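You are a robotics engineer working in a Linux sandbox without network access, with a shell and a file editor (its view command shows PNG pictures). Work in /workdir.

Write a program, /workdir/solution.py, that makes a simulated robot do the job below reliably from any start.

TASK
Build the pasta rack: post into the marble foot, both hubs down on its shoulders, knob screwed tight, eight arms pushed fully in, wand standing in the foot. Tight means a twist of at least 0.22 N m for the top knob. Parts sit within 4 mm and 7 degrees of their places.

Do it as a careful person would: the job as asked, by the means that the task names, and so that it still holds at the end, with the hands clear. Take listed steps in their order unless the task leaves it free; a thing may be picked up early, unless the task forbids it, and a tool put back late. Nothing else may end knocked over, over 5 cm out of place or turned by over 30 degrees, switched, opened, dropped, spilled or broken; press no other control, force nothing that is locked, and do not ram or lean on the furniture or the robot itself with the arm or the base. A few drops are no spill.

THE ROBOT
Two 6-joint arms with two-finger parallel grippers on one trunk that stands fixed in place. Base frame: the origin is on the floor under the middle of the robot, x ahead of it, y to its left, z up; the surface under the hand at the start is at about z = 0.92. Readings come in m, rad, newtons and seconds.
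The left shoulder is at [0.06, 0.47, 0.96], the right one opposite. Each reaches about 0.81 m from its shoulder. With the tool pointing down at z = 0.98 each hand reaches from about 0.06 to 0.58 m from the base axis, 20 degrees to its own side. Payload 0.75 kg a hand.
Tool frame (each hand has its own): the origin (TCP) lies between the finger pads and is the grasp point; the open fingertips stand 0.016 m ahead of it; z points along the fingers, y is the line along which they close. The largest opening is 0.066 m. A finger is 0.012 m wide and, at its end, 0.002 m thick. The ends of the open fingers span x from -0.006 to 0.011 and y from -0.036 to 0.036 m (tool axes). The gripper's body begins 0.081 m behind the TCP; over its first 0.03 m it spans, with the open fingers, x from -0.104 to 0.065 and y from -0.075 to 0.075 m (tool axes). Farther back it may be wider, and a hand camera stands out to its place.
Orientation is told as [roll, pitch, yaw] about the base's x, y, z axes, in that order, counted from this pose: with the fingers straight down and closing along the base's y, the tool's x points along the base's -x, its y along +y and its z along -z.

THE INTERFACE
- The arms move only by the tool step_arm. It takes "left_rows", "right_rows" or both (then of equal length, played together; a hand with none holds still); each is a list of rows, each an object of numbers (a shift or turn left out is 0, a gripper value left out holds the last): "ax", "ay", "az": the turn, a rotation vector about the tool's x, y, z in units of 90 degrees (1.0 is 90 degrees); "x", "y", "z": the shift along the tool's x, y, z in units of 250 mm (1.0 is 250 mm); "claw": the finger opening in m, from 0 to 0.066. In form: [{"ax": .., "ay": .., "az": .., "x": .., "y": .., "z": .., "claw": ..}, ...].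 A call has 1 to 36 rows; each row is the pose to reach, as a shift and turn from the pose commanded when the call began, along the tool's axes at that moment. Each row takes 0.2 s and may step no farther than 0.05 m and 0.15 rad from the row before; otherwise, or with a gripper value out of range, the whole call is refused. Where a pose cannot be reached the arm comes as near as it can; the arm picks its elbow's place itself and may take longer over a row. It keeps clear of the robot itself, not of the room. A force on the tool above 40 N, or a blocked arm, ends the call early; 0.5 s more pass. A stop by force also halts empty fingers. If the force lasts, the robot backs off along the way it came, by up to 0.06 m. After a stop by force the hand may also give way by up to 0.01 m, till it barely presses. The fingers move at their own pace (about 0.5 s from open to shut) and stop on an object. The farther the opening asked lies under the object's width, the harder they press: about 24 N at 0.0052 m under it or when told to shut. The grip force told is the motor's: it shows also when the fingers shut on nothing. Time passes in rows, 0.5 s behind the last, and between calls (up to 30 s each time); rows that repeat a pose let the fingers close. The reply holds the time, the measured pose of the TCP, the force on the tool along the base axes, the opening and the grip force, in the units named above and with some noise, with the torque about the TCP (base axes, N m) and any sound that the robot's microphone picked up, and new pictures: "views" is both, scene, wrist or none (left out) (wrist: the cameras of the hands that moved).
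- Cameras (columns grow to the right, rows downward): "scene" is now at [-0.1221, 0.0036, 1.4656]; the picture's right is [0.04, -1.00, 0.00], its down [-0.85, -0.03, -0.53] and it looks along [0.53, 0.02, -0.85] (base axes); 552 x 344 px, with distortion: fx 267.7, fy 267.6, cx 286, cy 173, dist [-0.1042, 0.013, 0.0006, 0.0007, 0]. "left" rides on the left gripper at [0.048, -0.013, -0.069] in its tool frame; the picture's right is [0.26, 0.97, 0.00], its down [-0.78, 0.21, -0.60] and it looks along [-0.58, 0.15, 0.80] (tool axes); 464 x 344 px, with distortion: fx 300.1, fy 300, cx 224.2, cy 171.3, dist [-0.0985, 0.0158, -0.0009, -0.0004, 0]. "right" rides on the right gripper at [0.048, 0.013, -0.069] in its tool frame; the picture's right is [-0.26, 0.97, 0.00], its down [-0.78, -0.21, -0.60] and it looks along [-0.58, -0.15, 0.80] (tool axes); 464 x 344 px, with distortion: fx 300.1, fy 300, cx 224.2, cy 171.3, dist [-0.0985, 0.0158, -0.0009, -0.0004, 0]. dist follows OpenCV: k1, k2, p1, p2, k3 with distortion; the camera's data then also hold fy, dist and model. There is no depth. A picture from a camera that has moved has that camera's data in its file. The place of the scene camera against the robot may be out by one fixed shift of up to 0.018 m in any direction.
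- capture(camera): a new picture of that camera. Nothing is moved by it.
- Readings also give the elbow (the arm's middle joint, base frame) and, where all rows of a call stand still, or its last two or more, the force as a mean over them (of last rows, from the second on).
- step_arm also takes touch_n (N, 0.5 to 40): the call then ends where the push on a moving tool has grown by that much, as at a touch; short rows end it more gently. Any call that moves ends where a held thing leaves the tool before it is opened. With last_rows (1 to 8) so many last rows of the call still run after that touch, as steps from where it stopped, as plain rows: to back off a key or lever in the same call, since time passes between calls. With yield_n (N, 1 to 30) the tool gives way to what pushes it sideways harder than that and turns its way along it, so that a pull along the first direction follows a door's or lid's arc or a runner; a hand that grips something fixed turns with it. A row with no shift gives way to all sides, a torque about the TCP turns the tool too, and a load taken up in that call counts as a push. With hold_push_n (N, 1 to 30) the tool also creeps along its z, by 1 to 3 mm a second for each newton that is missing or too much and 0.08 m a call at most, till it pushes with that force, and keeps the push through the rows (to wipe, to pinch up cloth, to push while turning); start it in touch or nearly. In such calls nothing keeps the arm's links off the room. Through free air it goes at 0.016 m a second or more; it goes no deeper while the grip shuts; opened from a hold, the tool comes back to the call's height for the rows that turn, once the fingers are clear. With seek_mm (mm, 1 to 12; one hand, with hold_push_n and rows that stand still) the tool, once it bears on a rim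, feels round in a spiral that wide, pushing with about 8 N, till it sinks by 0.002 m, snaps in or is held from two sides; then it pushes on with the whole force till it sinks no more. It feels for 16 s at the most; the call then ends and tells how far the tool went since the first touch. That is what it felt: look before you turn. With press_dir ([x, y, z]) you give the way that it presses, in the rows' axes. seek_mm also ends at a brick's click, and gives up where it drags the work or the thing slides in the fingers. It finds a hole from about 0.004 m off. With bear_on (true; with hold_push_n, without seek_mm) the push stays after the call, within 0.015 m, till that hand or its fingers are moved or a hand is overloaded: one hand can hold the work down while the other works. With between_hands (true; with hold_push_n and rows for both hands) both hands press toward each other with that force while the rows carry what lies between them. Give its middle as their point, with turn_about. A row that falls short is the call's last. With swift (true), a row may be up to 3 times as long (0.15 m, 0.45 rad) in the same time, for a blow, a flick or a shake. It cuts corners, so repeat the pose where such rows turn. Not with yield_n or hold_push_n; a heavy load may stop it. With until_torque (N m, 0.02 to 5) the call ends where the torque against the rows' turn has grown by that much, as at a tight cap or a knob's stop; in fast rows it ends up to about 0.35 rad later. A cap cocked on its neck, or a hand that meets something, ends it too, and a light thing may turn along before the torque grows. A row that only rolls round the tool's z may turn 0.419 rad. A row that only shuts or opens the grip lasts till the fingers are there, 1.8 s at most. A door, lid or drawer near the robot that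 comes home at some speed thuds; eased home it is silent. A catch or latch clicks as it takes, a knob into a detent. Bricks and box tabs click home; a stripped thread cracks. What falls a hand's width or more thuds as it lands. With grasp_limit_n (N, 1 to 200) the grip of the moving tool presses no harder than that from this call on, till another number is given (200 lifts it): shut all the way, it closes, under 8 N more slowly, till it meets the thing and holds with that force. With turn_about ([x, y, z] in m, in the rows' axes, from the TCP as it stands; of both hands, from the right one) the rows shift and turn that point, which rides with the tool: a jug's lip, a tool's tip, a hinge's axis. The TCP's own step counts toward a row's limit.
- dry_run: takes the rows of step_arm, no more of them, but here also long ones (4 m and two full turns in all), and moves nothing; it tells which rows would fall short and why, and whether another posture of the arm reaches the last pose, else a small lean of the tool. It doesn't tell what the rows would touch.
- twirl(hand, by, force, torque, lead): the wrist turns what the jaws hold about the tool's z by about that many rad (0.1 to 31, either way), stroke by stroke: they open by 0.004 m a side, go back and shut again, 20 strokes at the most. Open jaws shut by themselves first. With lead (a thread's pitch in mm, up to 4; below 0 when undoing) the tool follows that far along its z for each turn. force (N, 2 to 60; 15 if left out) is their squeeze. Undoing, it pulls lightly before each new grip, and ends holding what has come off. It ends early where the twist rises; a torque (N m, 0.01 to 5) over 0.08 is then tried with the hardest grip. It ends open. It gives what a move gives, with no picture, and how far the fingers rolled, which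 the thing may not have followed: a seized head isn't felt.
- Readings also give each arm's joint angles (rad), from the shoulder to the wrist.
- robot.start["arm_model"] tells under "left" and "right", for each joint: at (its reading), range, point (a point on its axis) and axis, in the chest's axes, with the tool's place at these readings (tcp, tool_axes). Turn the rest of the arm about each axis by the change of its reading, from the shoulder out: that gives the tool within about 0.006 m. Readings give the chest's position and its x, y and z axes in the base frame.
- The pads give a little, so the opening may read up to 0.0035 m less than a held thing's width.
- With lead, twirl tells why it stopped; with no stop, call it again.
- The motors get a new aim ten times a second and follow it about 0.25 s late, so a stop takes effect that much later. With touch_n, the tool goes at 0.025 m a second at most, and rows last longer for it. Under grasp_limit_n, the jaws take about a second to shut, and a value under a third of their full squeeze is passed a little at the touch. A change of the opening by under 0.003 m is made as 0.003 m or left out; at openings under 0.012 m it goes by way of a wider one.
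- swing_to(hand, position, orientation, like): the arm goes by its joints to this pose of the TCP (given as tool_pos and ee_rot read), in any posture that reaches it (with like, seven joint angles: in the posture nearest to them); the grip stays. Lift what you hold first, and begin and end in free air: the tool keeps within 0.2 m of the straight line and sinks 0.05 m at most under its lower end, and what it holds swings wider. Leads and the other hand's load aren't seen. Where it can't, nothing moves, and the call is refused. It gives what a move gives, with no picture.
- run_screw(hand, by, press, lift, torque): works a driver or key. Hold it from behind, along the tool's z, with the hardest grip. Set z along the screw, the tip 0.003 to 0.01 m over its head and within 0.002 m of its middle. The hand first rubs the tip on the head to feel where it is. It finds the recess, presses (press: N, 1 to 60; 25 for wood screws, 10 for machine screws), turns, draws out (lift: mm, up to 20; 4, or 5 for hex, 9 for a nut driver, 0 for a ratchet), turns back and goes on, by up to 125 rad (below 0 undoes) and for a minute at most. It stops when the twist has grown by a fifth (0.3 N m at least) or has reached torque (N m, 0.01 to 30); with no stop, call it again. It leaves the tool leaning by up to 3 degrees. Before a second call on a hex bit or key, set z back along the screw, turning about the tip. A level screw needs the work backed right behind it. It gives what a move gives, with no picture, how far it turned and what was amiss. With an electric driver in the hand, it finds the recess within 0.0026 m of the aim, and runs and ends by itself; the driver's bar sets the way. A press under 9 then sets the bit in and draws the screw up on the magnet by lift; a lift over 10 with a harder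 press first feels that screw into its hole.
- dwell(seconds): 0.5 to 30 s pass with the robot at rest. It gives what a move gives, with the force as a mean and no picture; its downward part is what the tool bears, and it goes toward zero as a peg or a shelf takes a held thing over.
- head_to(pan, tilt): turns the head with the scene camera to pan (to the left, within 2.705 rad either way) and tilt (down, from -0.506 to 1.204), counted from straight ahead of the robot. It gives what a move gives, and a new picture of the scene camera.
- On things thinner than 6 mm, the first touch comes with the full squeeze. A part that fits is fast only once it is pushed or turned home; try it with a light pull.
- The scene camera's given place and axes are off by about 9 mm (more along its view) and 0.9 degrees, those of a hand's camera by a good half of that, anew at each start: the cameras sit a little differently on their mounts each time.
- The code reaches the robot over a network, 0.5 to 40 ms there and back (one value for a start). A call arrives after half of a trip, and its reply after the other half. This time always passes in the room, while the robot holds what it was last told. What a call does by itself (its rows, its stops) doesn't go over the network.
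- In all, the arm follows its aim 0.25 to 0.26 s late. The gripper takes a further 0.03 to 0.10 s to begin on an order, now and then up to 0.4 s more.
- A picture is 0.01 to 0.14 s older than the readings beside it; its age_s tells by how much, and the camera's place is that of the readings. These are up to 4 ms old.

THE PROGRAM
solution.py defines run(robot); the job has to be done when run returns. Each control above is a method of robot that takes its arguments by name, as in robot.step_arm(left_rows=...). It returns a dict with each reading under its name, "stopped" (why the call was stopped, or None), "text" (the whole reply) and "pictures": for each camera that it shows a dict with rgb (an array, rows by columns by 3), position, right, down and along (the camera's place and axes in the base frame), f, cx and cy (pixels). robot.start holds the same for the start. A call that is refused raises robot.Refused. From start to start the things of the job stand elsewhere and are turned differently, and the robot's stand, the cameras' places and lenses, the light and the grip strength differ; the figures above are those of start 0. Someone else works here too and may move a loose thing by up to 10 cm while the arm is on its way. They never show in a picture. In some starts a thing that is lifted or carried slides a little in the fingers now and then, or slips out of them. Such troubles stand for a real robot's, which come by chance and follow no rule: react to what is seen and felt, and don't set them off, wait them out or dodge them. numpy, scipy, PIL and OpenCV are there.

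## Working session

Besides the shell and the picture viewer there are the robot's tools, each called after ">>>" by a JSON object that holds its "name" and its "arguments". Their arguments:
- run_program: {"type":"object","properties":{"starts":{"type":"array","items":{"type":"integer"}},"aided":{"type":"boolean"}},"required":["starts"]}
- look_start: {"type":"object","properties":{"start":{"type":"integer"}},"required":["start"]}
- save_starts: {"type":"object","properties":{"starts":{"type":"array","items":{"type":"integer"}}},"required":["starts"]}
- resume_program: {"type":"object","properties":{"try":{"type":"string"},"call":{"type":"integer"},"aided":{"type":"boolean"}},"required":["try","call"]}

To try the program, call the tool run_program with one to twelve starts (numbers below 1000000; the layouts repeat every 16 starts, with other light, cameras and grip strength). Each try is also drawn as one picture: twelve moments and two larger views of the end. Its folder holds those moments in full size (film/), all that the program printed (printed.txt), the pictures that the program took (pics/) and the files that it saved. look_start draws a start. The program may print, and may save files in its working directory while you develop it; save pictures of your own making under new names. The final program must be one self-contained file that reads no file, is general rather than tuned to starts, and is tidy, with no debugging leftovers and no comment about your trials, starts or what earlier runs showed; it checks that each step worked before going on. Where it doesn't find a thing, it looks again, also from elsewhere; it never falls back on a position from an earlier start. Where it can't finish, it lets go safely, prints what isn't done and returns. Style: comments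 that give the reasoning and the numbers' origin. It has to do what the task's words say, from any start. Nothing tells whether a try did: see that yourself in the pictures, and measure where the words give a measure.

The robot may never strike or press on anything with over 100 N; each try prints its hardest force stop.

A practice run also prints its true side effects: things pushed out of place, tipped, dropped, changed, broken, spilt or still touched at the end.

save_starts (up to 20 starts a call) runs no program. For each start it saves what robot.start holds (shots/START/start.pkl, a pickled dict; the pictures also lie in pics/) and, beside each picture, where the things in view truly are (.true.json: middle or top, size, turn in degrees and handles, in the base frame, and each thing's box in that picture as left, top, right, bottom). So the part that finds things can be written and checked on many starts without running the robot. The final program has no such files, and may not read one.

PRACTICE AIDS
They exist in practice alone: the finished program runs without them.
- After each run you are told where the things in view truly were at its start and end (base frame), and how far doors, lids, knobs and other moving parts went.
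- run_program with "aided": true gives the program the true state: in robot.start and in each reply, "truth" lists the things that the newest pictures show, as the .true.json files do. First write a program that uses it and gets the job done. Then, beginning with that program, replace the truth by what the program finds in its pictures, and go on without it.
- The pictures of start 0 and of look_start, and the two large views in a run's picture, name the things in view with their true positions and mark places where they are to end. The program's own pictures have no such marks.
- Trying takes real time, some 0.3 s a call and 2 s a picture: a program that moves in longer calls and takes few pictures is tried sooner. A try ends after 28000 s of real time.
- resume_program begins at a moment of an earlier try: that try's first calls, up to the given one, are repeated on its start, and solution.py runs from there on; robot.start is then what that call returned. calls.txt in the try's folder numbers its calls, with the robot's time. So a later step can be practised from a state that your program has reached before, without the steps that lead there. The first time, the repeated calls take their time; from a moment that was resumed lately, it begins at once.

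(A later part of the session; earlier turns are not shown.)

```bash
cd /workdir && cat src/c_belief.py src/d_space.py
```

```text
# ---------------------------------------------------------------------------------------------
# What the robot believes. The arms are several degrees off their readings, so their errors, the
# cameras' mounts and the places of all parts are estimated together, in one Kalman filter.
# ---------------------------------------------------------------------------------------------

class Belief:
    def __init__(self):
        self.mean, self.cov = np.zeros(0), np.zeros((0, 0))

    def enrol(self, sigmas):
        slot = slice(len(self.mean), len(self.mean) + len(sigmas))
        self.mean = np.pad(self.mean, (0, len(sigmas)))
        self.cov = np.pad(self.cov, (0, len(sigmas)))
        self.fade(slot, 0.0, np.diag(np.square(sigmas)))
        return slot

    def fade(self, slot, keep, doubt):
        """Keep this share of what is known of a slot, and add new doubt."""
        self.mean[slot] *= keep
        self.cov[slot] *= keep
        self.cov[:, slot] *= keep
        self.cov[slot, slot] += doubt


class Thing:
    """A part. Its pose is held in its parent's frame: a hand, another part or (None) the room."""

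    def __init__(self, belief, name, shape):
        self.belief, self.name, self.shape = belief, name, shape
        self.slot = belief.enrol(np.zeros(6))
        self.parent = self.anchor = self.play = None

    @property
    def known(self):
        return self.anchor is not None

    def put(self, parent, local, doubt, play=np.zeros(6), frame=np.eye(4)):
        """Doubt: how well this pose is known. Play: how a small knock moves it. Both are standard
        deviations in a frame that is given in the thing's own."""
        self.parent, self.anchor = parent, local
        doubt, self.play = (adjoint(frame) @ np.diag(s ** 2) @ adjoint(frame).T for s in (doubt, play))
        self.belief.fade(self.slot, 0.0, doubt)

    def loosen(self, knocks):
        self.belief.fade(self.slot, 1.0, knocks ** 2 * self.play)

    def local(self):
        return twisted(self.anchor, self.belief.mean[self.slot])

    def pose(self):
        return self.parent.pose() @ self.local() if self.parent else self.local()

    def jacobian(self):
        """How its pose follows the belief, as twists in the base frame."""
        J = self.parent.jacobian() if self.parent else np.zeros((6, len(self.belief.mean)))
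        J[:, self.slot] += adjoint(self.pose())
        return J


# The chain of either arm, from robot.start["arm_model"]; the right is the left's mirror image.
# The readings have a seventh joint, the third, that never moves.
SIDES = {'left': -1, 'right': 1}
MOVING = [0, 1, 3, 4, 5, 6]
ELBOW, FORE, HAND = np.array([0.059549, 0, 0.3]), 0.3, 0.1997
ELBOW_KINK = np.arctan2(ELBOW[0], ELBOW[2])
# The joints' ranges less 0.05 rad for their lag; the elbow also stays 0.13 rad short of straight.
LOWEST = np.array([-3.0, -1.76, ELBOW_KINK + 0.13, -3.0, -1.78, -3.0])
HIGHEST = np.array([3.0, 1.17, 3.05, 3.0, 2.15, 3.0])
FINGERS_DOWN = np.diag([-1.0, 1.0, -1.0])
WIDE_OPEN = 0.066


def links(side, q):
    """The frames behind each of the six joints, from the shoulder; the last is the tool's."""
    q = np.moveaxis(np.asarray(q, float), -1, 0)
    waist = turn('z', side * q[0])
    upper = waist @ turn('y', q[1])
    fore = upper @ pose(ELBOW) @ turn('y', q[2])
    rolled = fore @ pose(FORE * UP) @ turn('z', side * q[3])
    bent = rolled @ turn('y', q[4])
    return waist, upper, fore, rolled, bent, bent @ turn('z', side * q[5]) @ pose(HAND * UP)


def postures(side, T):
    """The two sets of joint angles (elbow up, wrist either way) for a tool pose, or NaN."""
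    wrist = T[..., :3, 3] - HAND * T[..., :3, 2]
    out, upper = norm(wrist[..., :2]), norm(ELBOW)
    fold = ((wrist ** 2).sum(-1) - upper ** 2 - FORE ** 2) / (2 * upper * FORE)
    fold = np.arccos(np.where(abs(fold) < 1, fold, np.nan))
    lean = np.arctan2(out, wrist[..., 2]) - np.arctan2(FORE * np.sin(fold), upper + FORE * np.cos(fold))
    M = inverse(turn('z', heading(wrist)) @ turn('y', lean + fold)) @ T
    return np.stack([np.stack([
        side * heading(wrist), lean - ELBOW_KINK, fold + ELBOW_KINK,
        side * np.arctan2(way * M[..., 1, 2], way * M[..., 0, 2]),
        way * np.arccos(np.clip(M[..., 2, 2], -1, 1)),
        side * np.arctan2(way * M[..., 2, 1], -way * M[..., 2, 0])], -1) for way in (1, -1)], -2)


def joint_twists(side, frames):
    """What a turn of each joint does, as twists in the frames' outer frame."""
    axes = np.array([f[:3, k] * (side if k == 2 else 1) for f, k in zip(frames, (2, 1, 1, 2, 1, 2))])
    return np.c_[np.cross([f[:3, 3] for f in frames], axes), axes].T


class Arm:
    # What is left over after joint offsets and the shoulder's place: it changes with the posture.
    SLOP = spread(0.45, 0.1)
    # The cameras' nominal places on the grippers, as the readings give them.
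    MOUNTS = {'left': pose((0.04813, -0.01279, -0.06997), rot_exp([-0.54348, -0.41855, 1.26322])),
              'right': pose((0.04801, 0.01254, -0.06979), rot_exp([-0.44817, -0.58284, 1.75862]))}

    def __init__(self, belief, name):
        self.belief, self.name, self.side = belief, name, SIDES[name]
        self.shoulder = pose((0.06, -0.47 * self.side, 0.96))
        self.offsets = belief.enrol(np.array([1.2, 1.0, 1.2, 3.0, 3.0, 3.5]) * DEG)
        self.base = belief.enrol(spread(5, (0.45, 0.45, 0)))
        self.slop = belief.enrol(self.SLOP)
        self.mount = belief.enrol(spread(2.5, 0.45))
        self.fingers = [Thing(belief, 'finger', finger_shape(way)) for way in (1, -1)]
        for finger in self.fingers:
            finger.put(self, np.eye(4), spread(0.05, 0.02))
        self.q = self.aim = self.width = self.grip = self.force = self.moment = None
        self.claw = self.opening = self.held_width = WIDE_OPEN

    def read(self, reply):
        """Take up new readings. The told TCP is finer than the told joints, so it refines them."""
        told = {key[len(self.name) + 1:]: value for key, value in reply.items() if key.startswith(self.name + '_')}
        q = np.array(told['joint angles'])[MOVING]
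        frames = [self.shoulder @ f for f in links(self.side, q)]
        tool = pose(told['tool_pos'], Rotation.from_euler('xyz', told['ee_rot']).as_matrix() @ FINGERS_DOWN)
        weight = 1 / spread(0.08, 0.04)
        J = adjoint(inverse(frames[-1])) @ joint_twists(self.side, frames) * weight[:, None]
        q += np.linalg.solve(J.T @ J + np.eye(6) / 0.0006 ** 2, J.T @ (weight * twist_between(frames[-1], tool)))
        if self.q is not None:
            keep = np.exp(-norm(q - self.q) / 1.5)
            self.belief.fade(self.slop, keep, np.diag(self.SLOP ** 2) * (1 - keep ** 2))
        self.q, self.width, self.grip = q, told['gripper_width'], told['finger_force']
        self.force, self.moment = np.array(told.get('mean force', told['wrist_force'])), np.array(told['moment'])
        for finger, way in zip(self.fingers, (1, -1)):
            finger.anchor = pose((0, way * self.width / 2, 0))

    def true_base(self):
        return twisted(self.shoulder, self.belief.mean[self.base])

    def frames(self, q):
        base = self.true_base()
        return [base @ f for f in links(self.side, q + self.belief.mean[self.offsets])]

    def pose(self, q=None):
        """Where the tool truly is at these readings."""
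        return twisted(self.frames(self.q if q is None else q)[-1], self.belief.mean[self.slop])

    def jacobian(self, q=None):
        frames = self.frames(self.q if q is None else q)
        J = np.zeros((6, len(self.belief.mean)))
        J[:, self.offsets] = joint_twists(self.side, frames)
        J[:, self.base] = adjoint(self.shoulder)
        J[:, self.slop] = adjoint(frames[-1])
        return J

    def lens(self):
        return twisted(self.MOUNTS[self.name], self.belief.mean[self.mount])

    def solve(self, T):
        """The two readings at which the tool truly is at T; NaN for one that is out of range."""
        slop = twisted(np.eye(4), self.belief.mean[self.slop])
        q = wrap(postures(self.side, inverse(self.true_base()) @ T @ inverse(slop)) - self.belief.mean[self.offsets])
        return np.where(((q > LOWEST) & (q < HIGHEST)).all(-1, keepdims=True), q, np.nan)

    def solve_near(self, T, q):
        """The reading for T in the posture of q, or NaN."""
        both = self.solve(T)
        gaps = np.nan_to_num(abs(both - q[..., None, :]).max(-1), nan=9.0)
        best = np.take_along_axis(both, gaps.argmin(-1)[..., None, None], -2)[..., 0, :]
        return np.where(gaps.min(-1)[..., None] < 1.4, best, np.nan)

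    def ease(self, q):
        """How far (rad) a posture is from joint stops and from a straight wrist or elbow."""
        true = q + self.belief.mean[self.offsets]
        return np.nan_to_num(np.min([(q - LOWEST).min(-1), (HIGHEST - q).min(-1), true[..., 2] - LOWEST[2],
                                     abs(true[..., 4]) - 0.15, abs(q[..., 4]) - 0.15], 0), nan=-1.0)
# ---------------------------------------------------------------------------------------------
# Free space. Everything is a set of boxes, and ways are planned in joint space.
# ---------------------------------------------------------------------------------------------

class Stuck(Exception):
    """A step didn't work; the caller may look again and try anew."""


FAR = 0.04      # gaps are only worked out up to this
# Besides the worktop and the robot's own stand: the kitchen's things stand behind the parts, a
# row of low ones first, then jugs and machines. Their zones are kept free as a whole.
WORKTOP = Shape().box((200, -1200, 0), (1500, 1200, 920))
ROOM = Shape().box((-400, -700, 0), (200, 700, 890)).box((-400, -130, 0), (0, 130, 1700))
ROOM.box((690, -900, 0), (1500, 900, 1400)).box((540, -900, 0), (700, -230, 1090))
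BACK_ROW = Shape().box((550, -230, 0), (700, 900, 990))
PLINTH = Shape().box((-170, -90, -80), (90, 90, 45))


def boxes_of(shape, T):
    return T[..., None, :, :] @ shape.boxes, shape.halves


def joined(sets):
    return np.concatenate([s[0] for s in sets], -3), np.concatenate([s[1] for s in sets])


def gaps_between(moving, others):
    """For each of n placings of a set of boxes, its least gap to the other boxes.

    The gap is the widest separation along the 15 axes that can part two boxes."""
    (A, half_a), (B, half_b) = moving, others
    B = np.broadcast_to(B, (len(A),) + B.shape[-3:])
    reach_a, reach_b = (np.einsum('nkij,kj->nki', abs(T[..., :3, :3]), h) for T, h in ((A, half_a), (B, half_b)))
    apart = abs(A[:, :, None, :3, 3] - B[:, None, :, :3, 3]) - reach_a[:, :, None] - reach_b[:, None]
    n, i, j = np.nonzero((apart < FAR).all(-1))
    D = inverse(A[n, i]) @ B[n, j]
    own, their = np.broadcast_to(np.eye(3), (len(n), 3, 3)), np.swapaxes(D[:, :3, :3], 1, 2)
    axes = unit(np.concatenate([own, their, np.cross(own[:, :, None], their[:, None]).reshape(-1, 9, 3)], 1))
    gap = (abs(axes @ D[:, :3, 3:]) - abs(axes) @ half_a[i, :, None]
           - abs(axes @ D[:, :3, :3]) @ half_b[j, :, None])[..., 0]
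    least = np.full(len(A), FAR)
    np.minimum.at(least, n, np.where(norm(axes) > 0.5, gap, -1.0).max(1))
    return least


def hand_boxes(arm, tool, width):
    """The gripper's body and its fingers, as two sets."""
    fingers = [boxes_of(f.shape, tool @ pose((0, way * width / 2, 0))) for f, way in zip(arm.fingers, (1, -1))]
    return boxes_of(GRIPPER, tool), joined(fingers)


def arm_boxes(arm, q, width):
    frames = arm.frames(q)
    return joined([boxes_of(UPPER_ARM, frames[1]), boxes_of(FOREARM, frames[2]), *hand_boxes(arm, frames[-1], width)])


class Space:
    """What one arm may bump into, with the fingers this wide and these (shape, pose) loads."""

    def __init__(self, arm, obstacles, width, loads=(), touched=()):
        self.arm, self.width, self.loads = arm, width, loads
        self.obstacles = joined(obstacles)
        self.touched = joined(touched) if touched else None     # these only fingers and load may touch
        self.plinth = boxes_of(PLINTH, arm.shoulder)

    def gaps(self, q, fine=1):
        """The least gap at each posture; that of fingers and load counts fine times."""
        frames = self.arm.frames(np.atleast_2d(q))
        body, fingers = hand_boxes(self.arm, frames[-1], self.width)
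        upper, fore = boxes_of(UPPER_ARM, frames[1]), boxes_of(FOREARM, frames[2])
        loads = [boxes_of(shape, frames[-1] @ T) for shape, T in self.loads]
        hand = joined([body, fingers] + loads)
        gaps = [gaps_between(joined([upper, fore, body]), self.obstacles),
                gaps_between(joined([fingers] + loads), self.obstacles) * fine,
                gaps_between(hand, self.plinth), gaps_between(hand, upper)]
        if loads:
            gaps.append(gaps_between(joined(loads), fore))
        if self.touched:
            gaps.append(gaps_between(joined([upper, fore, body]), self.touched))
        return np.min(gaps, 0)

    def route(self, start, goal, margin, random):
        """Joint angles to go by, from start to goal (RRT-connect, then shortcuts), or None."""
        ends = np.array([start, goal])
        at_ends = np.minimum(self.gaps(ends) - 1.5 * MM, margin)

        def free(a, b):
            q = np.linspace(a, b, int(abs(b - a) @ SWEEP / 0.012) + 2)
            # Near its ends a way may be as tight as they are.
            from_ends = abs(q[:, None] - ends) @ SWEEP
            needed = np.minimum(margin, (at_ends + 0.1 * np.maximum(from_ends - 0.03, 0)).min(1))
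            return all((self.gaps(q[part]) >= needed[part]).all()
                       for part in (slice(2, None, 5), np.arange(len(q)) % 5 != 2) if len(q[part]))

        if free(start, goal):
            return [start, goal]
        trees = [([start], [None]), ([goal], [None])]
        for attempt in range(900):
            (nodes, parents), (others, _) = trees[attempt % 2], trees[1 - attempt % 2]
            wish = np.clip(start + random.random() * (goal - start) + random.normal(size=6) * ROAM, LOWEST, HIGHEST)
            near = int((abs(nodes - wish) @ SWEEP).argmin())
            new = nodes[near] + (wish - nodes[near]) * min(1, random.uniform(0.05, 0.4) / (abs(wish - nodes[near]) @ SWEEP))
            if not free(nodes[near], new):
                continue
            nodes.append(new)
            parents.append(near)
            meet = int((abs(others - new) @ SWEEP).argmin())
            if free(new, others[meet]):
                way = []
                for (nodes, parents), k in zip(trees, (len(nodes) - 1, meet)[::1 - 2 * (attempt % 2)]):
                    way.reverse()
                    while k is not None:
                        way.append(nodes[k])
                        k = parents[k]
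                return self.shortened(way, free)
        return None

    @staticmethod
    def shortened(way, free):
        short, k = [way[0]], 0
        while k < len(way) - 1:
            k = next(j for j in range(len(way) - 1, k, -1) if j == k + 1 or free(way[k], way[j]))
            short.append(way[k])
        for _ in range(3):
            for k in range(1, len(short) - 1):
                nearer = short[k] + 0.35 * ((short[k - 1] + short[k + 1]) / 2 - short[k])
                if free(short[k - 1], nearer) and free(nearer, short[k + 1]):
                    short[k] = nearer
        return short


SWEEP = np.array([0.6, 0.6, 0.45, 0.2, 0.22, 0.12])     # m that the hand sweeps per rad of each joint
ROAM = np.array([0.4, 0.5, 0.5, 0.8, 0.8, 0.8])
```

```bash
cd /workdir && cat src/e_motion.py src/f_vision.py
```

```text
# ---------------------------------------------------------------------------------------------
# Moving. A joint stands still while its aim moves within a band of friction, and trails the aim
# by that band's edge. So every aim is set ahead by the edge, and the edges are learnt as it goes.
# ---------------------------------------------------------------------------------------------

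class Motion:
    BAND = np.array([0.002, 0.013, 0.007, 0.002, 0.004, 0.002])     # half its width, in rad
    STILL = 0.00015 / SWEEP

    def __init__(self, robot, arms):
        self.robot, self.arms = robot, arms
        self.reply = None
        self.edges = {arm: np.zeros((2, 6)) for arm in arms}        # learnt, going up and down
        self.ways = {arm: np.zeros(6) for arm in arms}
        self.take(robot.start)
        for arm in arms:
            arm.aim = arm.q.copy()

    def take(self, reply):
        self.reply = reply
        for arm in self.arms:
            arm.read(reply)

    def lag(self, arm, q, ways):
        """Reading minus aim for joints that have last moved these ways (1, -1 or 0: not known)."""
        _, _, fore, rolled, _, tool = links(arm.side, q)
        out = [float(f[:3, 3] @ turn('z', arm.side * q[0])[:3, 0]) for f in (fore, rolled, tool)]
        sag = np.array([0, 0.02 * out[0] + 0.02 * out[1] + 0.012 * out[2], 0.0065, 0, 0, 0])
        up, down = self.edges[arm]
        return sag - ways * self.BAND + (up + down) / 2 + ways * (up - down) / 2

    def told_pose(self, arm, q):
        return arm.shoulder @ links(arm.side, q)[-1]

    def sync(self, arm):
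        """Make the aim known again: swing_to is the one call that takes it outright."""
        aim = np.clip(arm.q - self.lag(arm, arm.q, np.zeros(6)), LOWEST, HIGHEST)
        T = self.told_pose(arm, aim)
        angles = Rotation.from_matrix(T[:3, :3] @ FINGERS_DOWN).as_euler('xyz')
        self.take(self.robot.swing_to(hand=arm.name, position=T[:3, 3].tolist(), orientation=angles.tolist(),
                                      like=np.insert(aim, 2, 0.0).tolist()))
        arm.aim, self.ways[arm] = aim, np.zeros(6)

    def play(self, arm, aims, **options):
        """Send joint aims as rows, split to stay under 0.05 m and 0.15 rad a row and 36 a call."""
        rows = [arm.aim]
        for aim in aims:
            step = twist_between(self.told_pose(arm, rows[-1]), self.told_pose(arm, aim))
            count = int(max(norm(step[:3]) / 0.04, norm(step[3:]) / 0.125, abs(aim - rows[-1]).max() / 0.16)) + 1
            rows += list(np.linspace(rows[-1], aim, count + 1)[1:])
        views = options.pop('views', 'none')
        for first in range(1, len(rows), 36):
            batch = np.array(rows[first:first + 36])
            steps = twist_between(self.told_pose(arm, arm.aim), self.told_pose(arm, batch))
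            steps /= [0.25] * 3 + [np.pi / 2] * 3
            sent = [dict(zip(('x', 'y', 'z', 'ax', 'ay', 'az'), step.tolist()), claw=arm.claw) for step in steps]
            self.take(self.robot.step_arm(**{arm.name + '_rows': sent}, **options,
                                          views=views if first + 36 >= len(rows) else 'none'))
            arm.aim = batch[-1]
            short = any(key.startswith(arm.name + ' hand') for key in self.reply)
            if self.reply['stopped'] or short or abs(arm.q - arm.aim).max() > 0.3:
                arm.aim, self.ways[arm] = None, np.zeros(6)
                raise Stuck(f'the {arm.name} arm was stopped: {self.reply["stopped"] or "out of reach"}')

    def follow(self, arm, path, hold=0, learn=0.6, **options):
        """Lead the joints through these readings, one row each, then hold still for some rows."""
        at, aim, ways, aims = arm.q, arm.aim, self.ways[arm], []
        for q in path:
            moves = abs(q - at) > self.STILL
            ways = np.where(moves, np.sign(q - at), ways)
            aim, at = np.where(moves, q - self.lag(arm, q, ways), aim), np.where(moves, q, at)
            aims.append(aim)
        moved, travel = at != arm.q, norm(at - arm.q)
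        self.play(arm, aims + [aim] * hold, **options)
        self.ways[arm] = ways
        surprise = np.where(moved, arm.q - aim - self.lag(arm, arm.q, ways), 0) * learn
        # After a long way the sag has changed, which moves both edges; else only the one in use.
        shared = min(travel / 0.5, 0.7)
        self.edges[arm] += surprise * np.array([np.where(ways > 0, 1, shared), np.where(ways < 0, 1, shared)])
        self.edges[arm] = np.clip(self.edges[arm], -0.025, 0.025)

    def travel(self, arm, way, **options):
        """Go along a planned way, with a halt at each corner so that it isn't cut."""
        path = []
        for a, b in zip(way, way[1:]):
            tools = self.told_pose(arm, np.linspace(a, b, 9))
            steps = twist_between(tools[:-1], tools[1:])
            count = int(8 * max(norm(steps[:, :3]).max() / 0.036, norm(steps[:, 3:]).max() / 0.115)) + 2
            path += [a + (b - a) * t for t in np.r_[0.3, 1:count, count - 0.3, count, count] / count]
        self.follow(arm, path, **options)

    def line(self, arm, goal, step):
        """Readings along the straight way to a true pose, in steps (m) of at most this length."""
        start = arm.pose()
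        whole = twist_between(start, goal)
        count = int(max(norm(whole[:3]), 0.2 * norm(whole[3:])) / step) + 1
        path = [arm.q]
        for T in twisted(start, np.arange(1, count + 1)[:, None] / count * whole):
            path.append(arm.solve_near(T, path[-1]))
        if np.isnan(path).any():
            raise Stuck(f'the {arm.name} arm cannot go straight to its goal')
        return path[1:]

    def glide(self, arm, goal, step=0.012, **options):
        self.follow(arm, self.line(arm, goal, step), **options)

    def miss(self, arm, goal, point=(0, 0, 0)):
        """How far a point that rides with the tool is from its goal; 1 degree counts as 1.5 mm."""
        tool = arm.pose()
        return max(norm(carry(tool, point) - carry(goal, point)), norm(twist_between(tool, goal)[3:]) * 1.5 * MM / DEG)

    def settle(self, arm, goal, within=0.4 * MM, point=(0, 0, 0), tries=5):
        for _ in range(tries):
            if self.miss(arm, goal, point) < within:
                break
            self.glide(arm, goal, hold=1)

    def fingers(self, arm, width, rows=3, **options):
        arm.claw = float(np.clip(width, 0, WIDE_OPEN))
        self.play(arm, [arm.aim] * rows, **options)
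# ---------------------------------------------------------------------------------------------
# Seeing. A part is measured by fitting the edges of its shape to the edges in a picture.
# ---------------------------------------------------------------------------------------------

class Camera:
    """A lens at a pose, with what stands in its view; a View has a picture as well."""

    def __init__(self, picture, T, solids, fingers=()):
        self.focal, self.centre = np.array([picture['f'], picture['fy']]), np.array([picture['cx'], picture['cy']])
        self.dist, self.size = np.array(picture['dist'], float), np.array(picture['rgb'].shape[1::-1])
        self.pose, self.solids = T, solids
        self.free = np.ones(self.size[::-1], np.uint8)
        for hull in fingers:
            X = np.vstack([np.linspace(a, b, 7) for a in hull for b in hull])
            X = X[abs(X[:, :2]).max(1) < 1.5 * X[:, 2]]
            if len(X):
                cv2.fillConvexPoly(self.free, cv2.convexHull(self.project(X).astype(np.int32)), 0)
        self.free = cv2.erode(self.free, np.ones((5, 5), np.uint8))

    def project(self, X):
        a, b = np.moveaxis(np.clip(X[..., :2] / np.maximum(X[..., 2:], 1e-3), -1.6, 1.6), -1, 0)
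        k1, k2, p1, p2 = self.dist[:4]
        r2 = a * a + b * b
        bulge = 1 + k1 * r2 + k2 * r2 * r2
        return self.centre + self.focal * np.stack([a * bulge + 2 * p1 * a * b + p2 * (r2 + 2 * a * a),
                                                    b * bulge + p1 * (r2 + 2 * b * b) + 2 * p2 * a * b], -1)

    def rays(self, uv):
        K = np.array([[self.focal[0], 0, self.centre[0]], [0, self.focal[1], self.centre[1]], [0, 0, 1]])
        flat = cv2.undistortPointsIter(np.array(uv, float).reshape(-1, 1, 2), K, self.dist, None, None, (3, 20, 1e-8))
        return np.c_[flat[:, 0], np.ones(len(flat))]

    def shows(self, uv, masked=True):
        inside = ((uv > 3) & (uv < self.size - 4)).all(-1)
        column, row = np.moveaxis(np.where(inside[..., None], uv + 0.5, 0).astype(int), -1, 0)
        return inside & (self.free[row, column] > 0) if masked else inside

    @staticmethod
    def hidden(X, boxes, halves, rounds):
        """Whether the sight lines to these points pass through a box or drum (all in camera axes)."""
        back = inverse(boxes)
        eye, line = back[:, None, :3, 3], X @ np.swapaxes(back[:, :3, :3], 1, 2)
        line, halves = np.where(abs(line) < 1e-9, 1e-9, line), halves[:, None] - 0.3 * MM
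        enter, leave = (-np.sign(line) * halves - eye) / line, (np.sign(line) * halves - eye) / line
        a, b = (line[..., :2] ** 2).sum(-1), (line[..., :2] * eye[..., :2]).sum(-1)
        root = np.sqrt(np.maximum(b * b - a * ((eye[..., :2] ** 2).sum(-1) - halves[..., 0] ** 2), 0))
        enter = np.maximum(enter.max(-1), np.where(rounds[:, None], (-b - root) / a, -np.inf))
        leave = np.minimum(leave.min(-1), np.where(rounds[:, None], (-b + root) / a, np.inf))
        return ((enter < leave) & (enter < 1) & (enter > 0)).any(0)

    def screens(self, thing):
        """The boxes of everything but this thing, in camera axes."""
        others = [(shape, inverse(self.pose) @ T) for owner, shape, T in self.solids if owner is not thing]
        return (np.concatenate([T @ shape.boxes for shape, T in others]),
                np.concatenate([shape.halves for shape, _ in others]),
                np.concatenate([shape.rounds for shape, _ in others]))

    def marks(self, shape, T, screens, masked=True):
        """The visible edge points of a shape at T (camera axes): the points, their pixels, their
        normals there and how far (px) a twist of the shape moves them along these."""
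        points, tangents = shape.outline(inverse(T)[:3, 3])
        X = carry(T, points)
        uv = self.project(X)
        keep = (X[:, 2] > 0.02) & self.shows(uv, masked)
        if masked:
            keep[keep] = ~self.hidden(X[keep], *screens)
            if shape.profile is None:
                keep[keep] = ~self.hidden(X[keep], T @ shape.boxes, shape.halves, shape.rounds)
        points, tangents, X, uv = points[keep], tangents[keep], X[keep], uv[keep]
        slopes = (self.project(X[:, None] + 1e-5 * T[:3, :3].T) - uv[:, None]) / 1e-5
        run = (tangents[..., None] * slopes).sum(1)
        normals = unit(run[:, ::-1] * [1, -1])
        # Two edges within 3 px of each other blur into one, and one seen end-on has no direction.
        step = uv - uv[:, None]
        off, along = abs((step * normals[:, None]).sum(2)), abs((step * unit(run)[:, None]).sum(2))
        crowded = (off > 0.5 + 0.3 * along) & (off < 3) & (along < 6) & (abs(normals @ normals.T) > 0.97)
        keep = ~crowded.any(1) & (norm(run) * X[:, 2] > 0.3 * self.focal[0])
        push = (slopes * normals[:, None]).sum(2)
        return points[keep], uv[keep], normals[keep], np.c_[push, np.cross(points, push)][keep]

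    def jitter(self, shape, T):
        """What one picture can't tell of a pose, as blur and bevels shift all edges by some 0.25 px."""
        middle = shape.points.mean(0)
        X = carry(T, middle)
        sight, pixel = unit(X) @ T[:3, :3], 0.25 * norm(X) / self.focal[0]
        cov = np.diag([(0.1 * MM) ** 2 + (0.5 * pixel) ** 2] * 3 + [(0.1 * DEG) ** 2] * 3)
        cov[:3, :3] += np.outer(sight, sight) * (pixel * norm(X) / shape.girth) ** 2
        return adjoint(pose(middle)) @ cov @ adjoint(pose(middle)).T


class View(Camera):
    EDGE = 0.4          # px by which a single edge point may be off
    MARGIN = 120        # px round the edge maps, so that a search may run over the picture's rim

    def __init__(self, picture, T, solids, fingers=()):
        super().__init__(picture, T, solids, fingers)
        self.raw = picture['rgb']
        self.image = cv2.GaussianBlur(self.raw.astype(np.float32), (0, 0), 0.6)
        self.maps = None

    def edges(self, uv, normals, reach):
        """The offset (px) along each normal to the likeliest edge, and that edge's strength."""
        offsets = np.arange(-reach - 1, reach + 1.01, 0.5)
        grid = uv[:, None] + offsets[:, None] * normals[:, None]
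        colours = sum(cv2.remap(self.image, (grid + k * (normals[:, ::-1] * [1, -1])[:, None]).astype(np.float32), None,
                                cv2.INTER_CUBIC, borderMode=cv2.BORDER_REPLICATE) for k in (-1, 0, 1)) / 3
        steep, offsets = norm(colours[:, 2:] - colours[:, :-2]), offsets[2:-2]
        before, at, after = steep[:, :-2], steep[:, 1:-1], steep[:, 2:]
        merit = ((at >= before) & (at > after)) * np.sqrt(at) * np.exp(-0.5 * (offsets / (0.8 * reach)) ** 2)
        best = np.arange(len(uv)), merit.argmax(1)
        bend = np.minimum(before[best] - 2 * at[best] + after[best], -1e-9)
        return (offsets[best[1]] + 0.5 * np.clip(0.5 * (before[best] - after[best]) / bend, -1, 1),
                at[best] * (merit[best] > 0))

    def edge_maps(self):
        """How clear an edge of each of 8 directions is at each pixel, above its surroundings."""
        if self.maps is None:
            smooth = cv2.GaussianBlur(self.image, (0, 0), 1.1)
            right, down = cv2.Sobel(smooth, -1, 1, 0) / 8, cv2.Sobel(smooth, -1, 0, 1) / 8
            maps = []
            for a in np.arange(8) * np.pi / 8:
                c, s = np.float32(np.cos(a)), np.float32(np.sin(a))
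                steep = np.maximum(norm(right * c + down * s) - norm(down * c - right * s), 0)
                steep /= steep + 4
                maps.append(np.pad((steep - cv2.blur(steep, (15, 15))) * self.free, self.MARGIN))
            self.maps = np.array(maps)
        return self.maps

    def best_shift(self, maps, layers, uv, reach):
        """The shift, within reach px, at which these pixels score highest in their layers."""
        corner = np.clip(np.round(uv).astype(int) + self.MARGIN - reach, 0, self.size + 2 * (self.MARGIN - reach) - 1)
        windows = np.lib.stride_tricks.sliding_window_view(maps, (2 * reach + 1,) * 2, (1, 2))
        scores = windows[layers, corner[:, 1], corner[:, 0]].sum(0)
        row, column = np.unravel_index(scores.argmax(), scores.shape)
        return scores[row, column], np.array([column, row]) - reach

    def search(self, shape, T, cov, marks, random):
        """Twists of T, drawn from its doubt, at which the shape's edges fall on the picture's."""
        points, uv, normals, moves = (m[::len(m) // 130 + 1] for m in marks)
        doubt = np.sqrt(((moves @ cov) * moves).sum(1)).max()
        if doubt < 1.2:
            return [np.zeros(6)]
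        slopes = (self.project(np.array([carry(twisted(T, 1e-4 * e), points) for e in np.eye(6)])) - uv) / 1e-4
        drift = slopes.mean(1).T
        gain = cov @ drift.T @ np.linalg.inv(drift @ cov @ drift.T + 0.25 * np.eye(2))
        layers = np.round(heading(normals) / (np.pi / 8)).astype(int) % 8
        twists = random.multivariate_normal(np.zeros(6), cov, int(np.clip(25 * doubt, 40, 500)), method='eigh')
        twists[0], found = 0, []
        for twist, placed in zip(twists, twisted(T, twists)):
            score, shift = self.best_shift(self.edge_maps(), layers, self.project(carry(placed, points)),
                                           int(min(2 * doubt + 1, 20)))
            twist = twist + gain @ shift
            found.append((score - 0.1 * twist @ np.linalg.solve(cov, twist), twist))
        chosen = [np.zeros(6)]
        for _, twist in sorted(found, key=lambda f: -f[0])[:40]:
            if len(chosen) < 7 and all(abs(moves @ (twist - other)).max() > 2.5 for other in chosen):
                chosen.append(twist)
        return chosen

    def refine(self, shape, T, cov, twist, screens, masked, reaches):
        """Fit by Gauss-Newton, from a twist of T whose doubt is cov."""
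        prior = np.linalg.inv(cov)
        for reach in reaches:
            _, uv, normals, moves = self.marks(shape, twisted(T, twist), screens, masked)
            if len(uv) < 8:
                return None
            offsets, strength = self.edges(uv, normals, reach)
            for _ in range(3):
                weights = (np.maximum(1 - (offsets / (0.9 * reach)) ** 2, 0) ** 2 / (1 + (offsets / (0.25 * reach)) ** 2)
                           * strength / (strength + 8) / (self.EDGE * reach / 2) ** 2)
                information = moves.T @ (weights[:, None] * moves)
                step = np.linalg.solve(information + prior, moves.T @ (weights * offsets) - prior @ twist)
                twist, offsets = twist + step, offsets - moves @ step
        met = np.exp(-(offsets / 0.8) ** 2) * strength ** 2 / (strength ** 2 + 4 ** 2)
        surprise = twist @ prior @ twist
        return Fit(twist, information, met.mean(), len(met), surprise, (met - 0.4).sum() - 0.25 * surprise)

    def fit(self, shape, T, cov, screens, random, masked=True):
        marks = self.marks(shape, T, screens, masked)
        if len(marks[0]) < 10:
            return None
        starts = self.search(shape, T, cov, marks, random)
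        reaches = (5, 4, 3, 2, 2) if len(starts) > 1 else (3, 2, 2)
        fits = [self.refine(shape, T, cov, twist, screens, masked, reaches) for twist in starts]
        return max(filter(None, fits), key=lambda fit: fit.merit, default=None)


Fit = namedtuple('Fit', 'twist information quality count surprise merit')


class Eyes:
    GOOD = 0.55         # the share of a shape's edges that must be met; clutter alone meets about 0.35

    def __init__(self, robot, belief, arms, things, random):
        self.robot, self.belief, self.arms, self.things, self.random = robot, belief, arms, things, random
        self.head = Thing(belief, 'scene', None)
        self.lenses = dict(robot.start['pictures'])

    def place_head(self, picture):
        u, _, v = np.linalg.svd(np.transpose([picture['right'], picture['down'], picture['along']]))
        self.head.put(None, pose(picture['position'], u @ v), spread(10, 0.7))

    def solids(self, eye):
        solids = [(thing, thing.shape, thing.pose()) for thing in self.things if thing.known]
        for arm in self.arms:
            if arm is not eye:
                frames = arm.frames(arm.q)
                solids += [(None, UPPER_ARM, frames[1]), (None, FOREARM, frames[2]), (None, GRIPPER, frames[-1])]
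                solids += [(None, finger.shape, finger.pose()) for finger in arm.fingers]
        return solids

    def camera(self, eye, picture=None):
        """The view of an arm's camera or the head's; without a picture, only its geometry."""
        kind, picture = (View, picture) if picture else (Camera, self.lenses[eye.name])
        hulls = [carry(inverse(eye.lens()) @ finger.local(), hull)
                 for finger in getattr(eye, 'fingers', ()) for hull in finger.shape.hulls]
        camera = kind(picture, self.viewpoint(eye)[0], self.solids(eye), hulls)
        camera.eye = eye
        return camera

    def viewpoint(self, eye, q=None):
        """The pose of a camera, and how that follows the belief."""
        if eye is self.head:
            return eye.pose(), eye.jacobian()
        T, J = eye.pose(q) @ eye.lens(), eye.jacobian(q)
        J[:, eye.mount] = adjoint(T)
        return T, J

    def relation(self, eye, thing):
        """A thing's pose in a camera's axes, and how that follows the belief, in the thing's axes."""
        camera, J = self.viewpoint(eye)
        T = thing.pose()
        return inverse(camera) @ T, adjoint(inverse(T)) @ (thing.jacobian() - J)

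    def measure(self, view, thing, knocks=0):
        """Fit one thing, which may have had some knocks, and learn from it if the fit is good."""
        belief, eye = self.belief, view.eye
        view.pose, view.solids = self.viewpoint(eye)[0], self.solids(eye)
        T, J = self.relation(eye, thing)
        jitter, own = view.jitter(thing.shape, T), thing in getattr(eye, 'fingers', ())
        cov = J @ belief.cov @ J.T + jitter + knocks ** 2 * thing.play
        fit = view.fit(thing.shape, T, cov, view.screens(thing), self.random, masked=not own)
        if fit is None:
            return None
        if fit.quality < self.GOOD + 2 / fit.count or fit.surprise > 25:
            return False
        thing.loosen(knocks)
        # Take the prior out of the fit again, and go over it anew as long as the belief moves far.
        seen, pull, before = twisted(T, fit.twist), np.linalg.solve(cov, fit.twist), belief.mean.copy()
        for _ in range(1 if norm(fit.twist[3:]) < 0.5 * DEG else 3):
            T, J = self.relation(eye, thing)
            cov = J @ belief.cov @ J.T + jitter
            gain = belief.cov @ J.T @ np.linalg.inv(np.eye(6) + fit.information @ cov)
            belief.mean = before + gain @ (pull + fit.information @ (twist_between(T, seen) + J @ (belief.mean - before)))
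        belief.cov -= gain @ fit.information @ J @ belief.cov
        belief.cov = (belief.cov + belief.cov.T) / 2
        return True

    def look(self, eye, wanted=(), knocks=(0, 3)):
        """Take a picture and measure all that it shows. Gives those of the wanted things that were
        seen; these alone are searched for farther off as well."""
        view = self.camera(eye, self.robot.capture(camera=eye.name)['pictures'][eye.name])
        for finger in getattr(eye, 'fingers', ()):
            self.measure(view, finger)
        seen = [thing for thing in wanted if any(self.measure(view, thing, k) for k in knocks)]
        for thing in self.things:
            if thing.known and thing not in wanted and len(thing.shape.points) and self.worth_it(eye, thing):
                self.measure(view, thing)
        self.view = view
        return seen

    def worth_it(self, eye, thing):
        """Far things are too small to learn from, and are better not mistaken for their neighbours."""
        return norm(self.relation(eye, thing)[0][:3, 3]) < (0.25 + 4 * thing.shape.girth)

    def doubt_between(self, thing, other, point):
        """The rows that give, from the belief, the error of a thing against another at a point."""
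        J = adjoint(pose(-point)) @ (thing.jacobian() - other.jacobian())
        return np.vstack([J[:3], 0.03 * J[3:]])

    def doubt_after(self, camera, eye, q, things, rows):
        """The doubt in those rows that would be left after a picture from this posture."""
        camera.pose, own = self.viewpoint(eye, q)
        J, information, jitter = [], [], []
        for thing in things:
            T = inverse(camera.pose) @ thing.pose()
            moves = camera.marks(thing.shape, T, camera.screens(thing))[3]
            J.append(adjoint(inverse(thing.pose())) @ (thing.jacobian() - own))
            information.append(moves.T @ moves * (len(moves) >= 14) * 0.5 / View.EDGE ** 2)
            jitter.append(camera.jitter(thing.shape, T))
        J, information, cov = np.vstack(J), block_diag(*information), self.belief.cov.copy()
        cov[eye.slop, eye.slop] += np.diag(eye.SLOP ** 2)
        link, spread_ = rows @ cov @ J.T, J @ cov @ J.T + block_diag(*jitter)
        learnt = link @ np.linalg.solve(np.eye(len(J)) + information @ spread_, information @ link.T)
        return np.sqrt(np.trace(rows @ cov @ rows.T - learnt))
```

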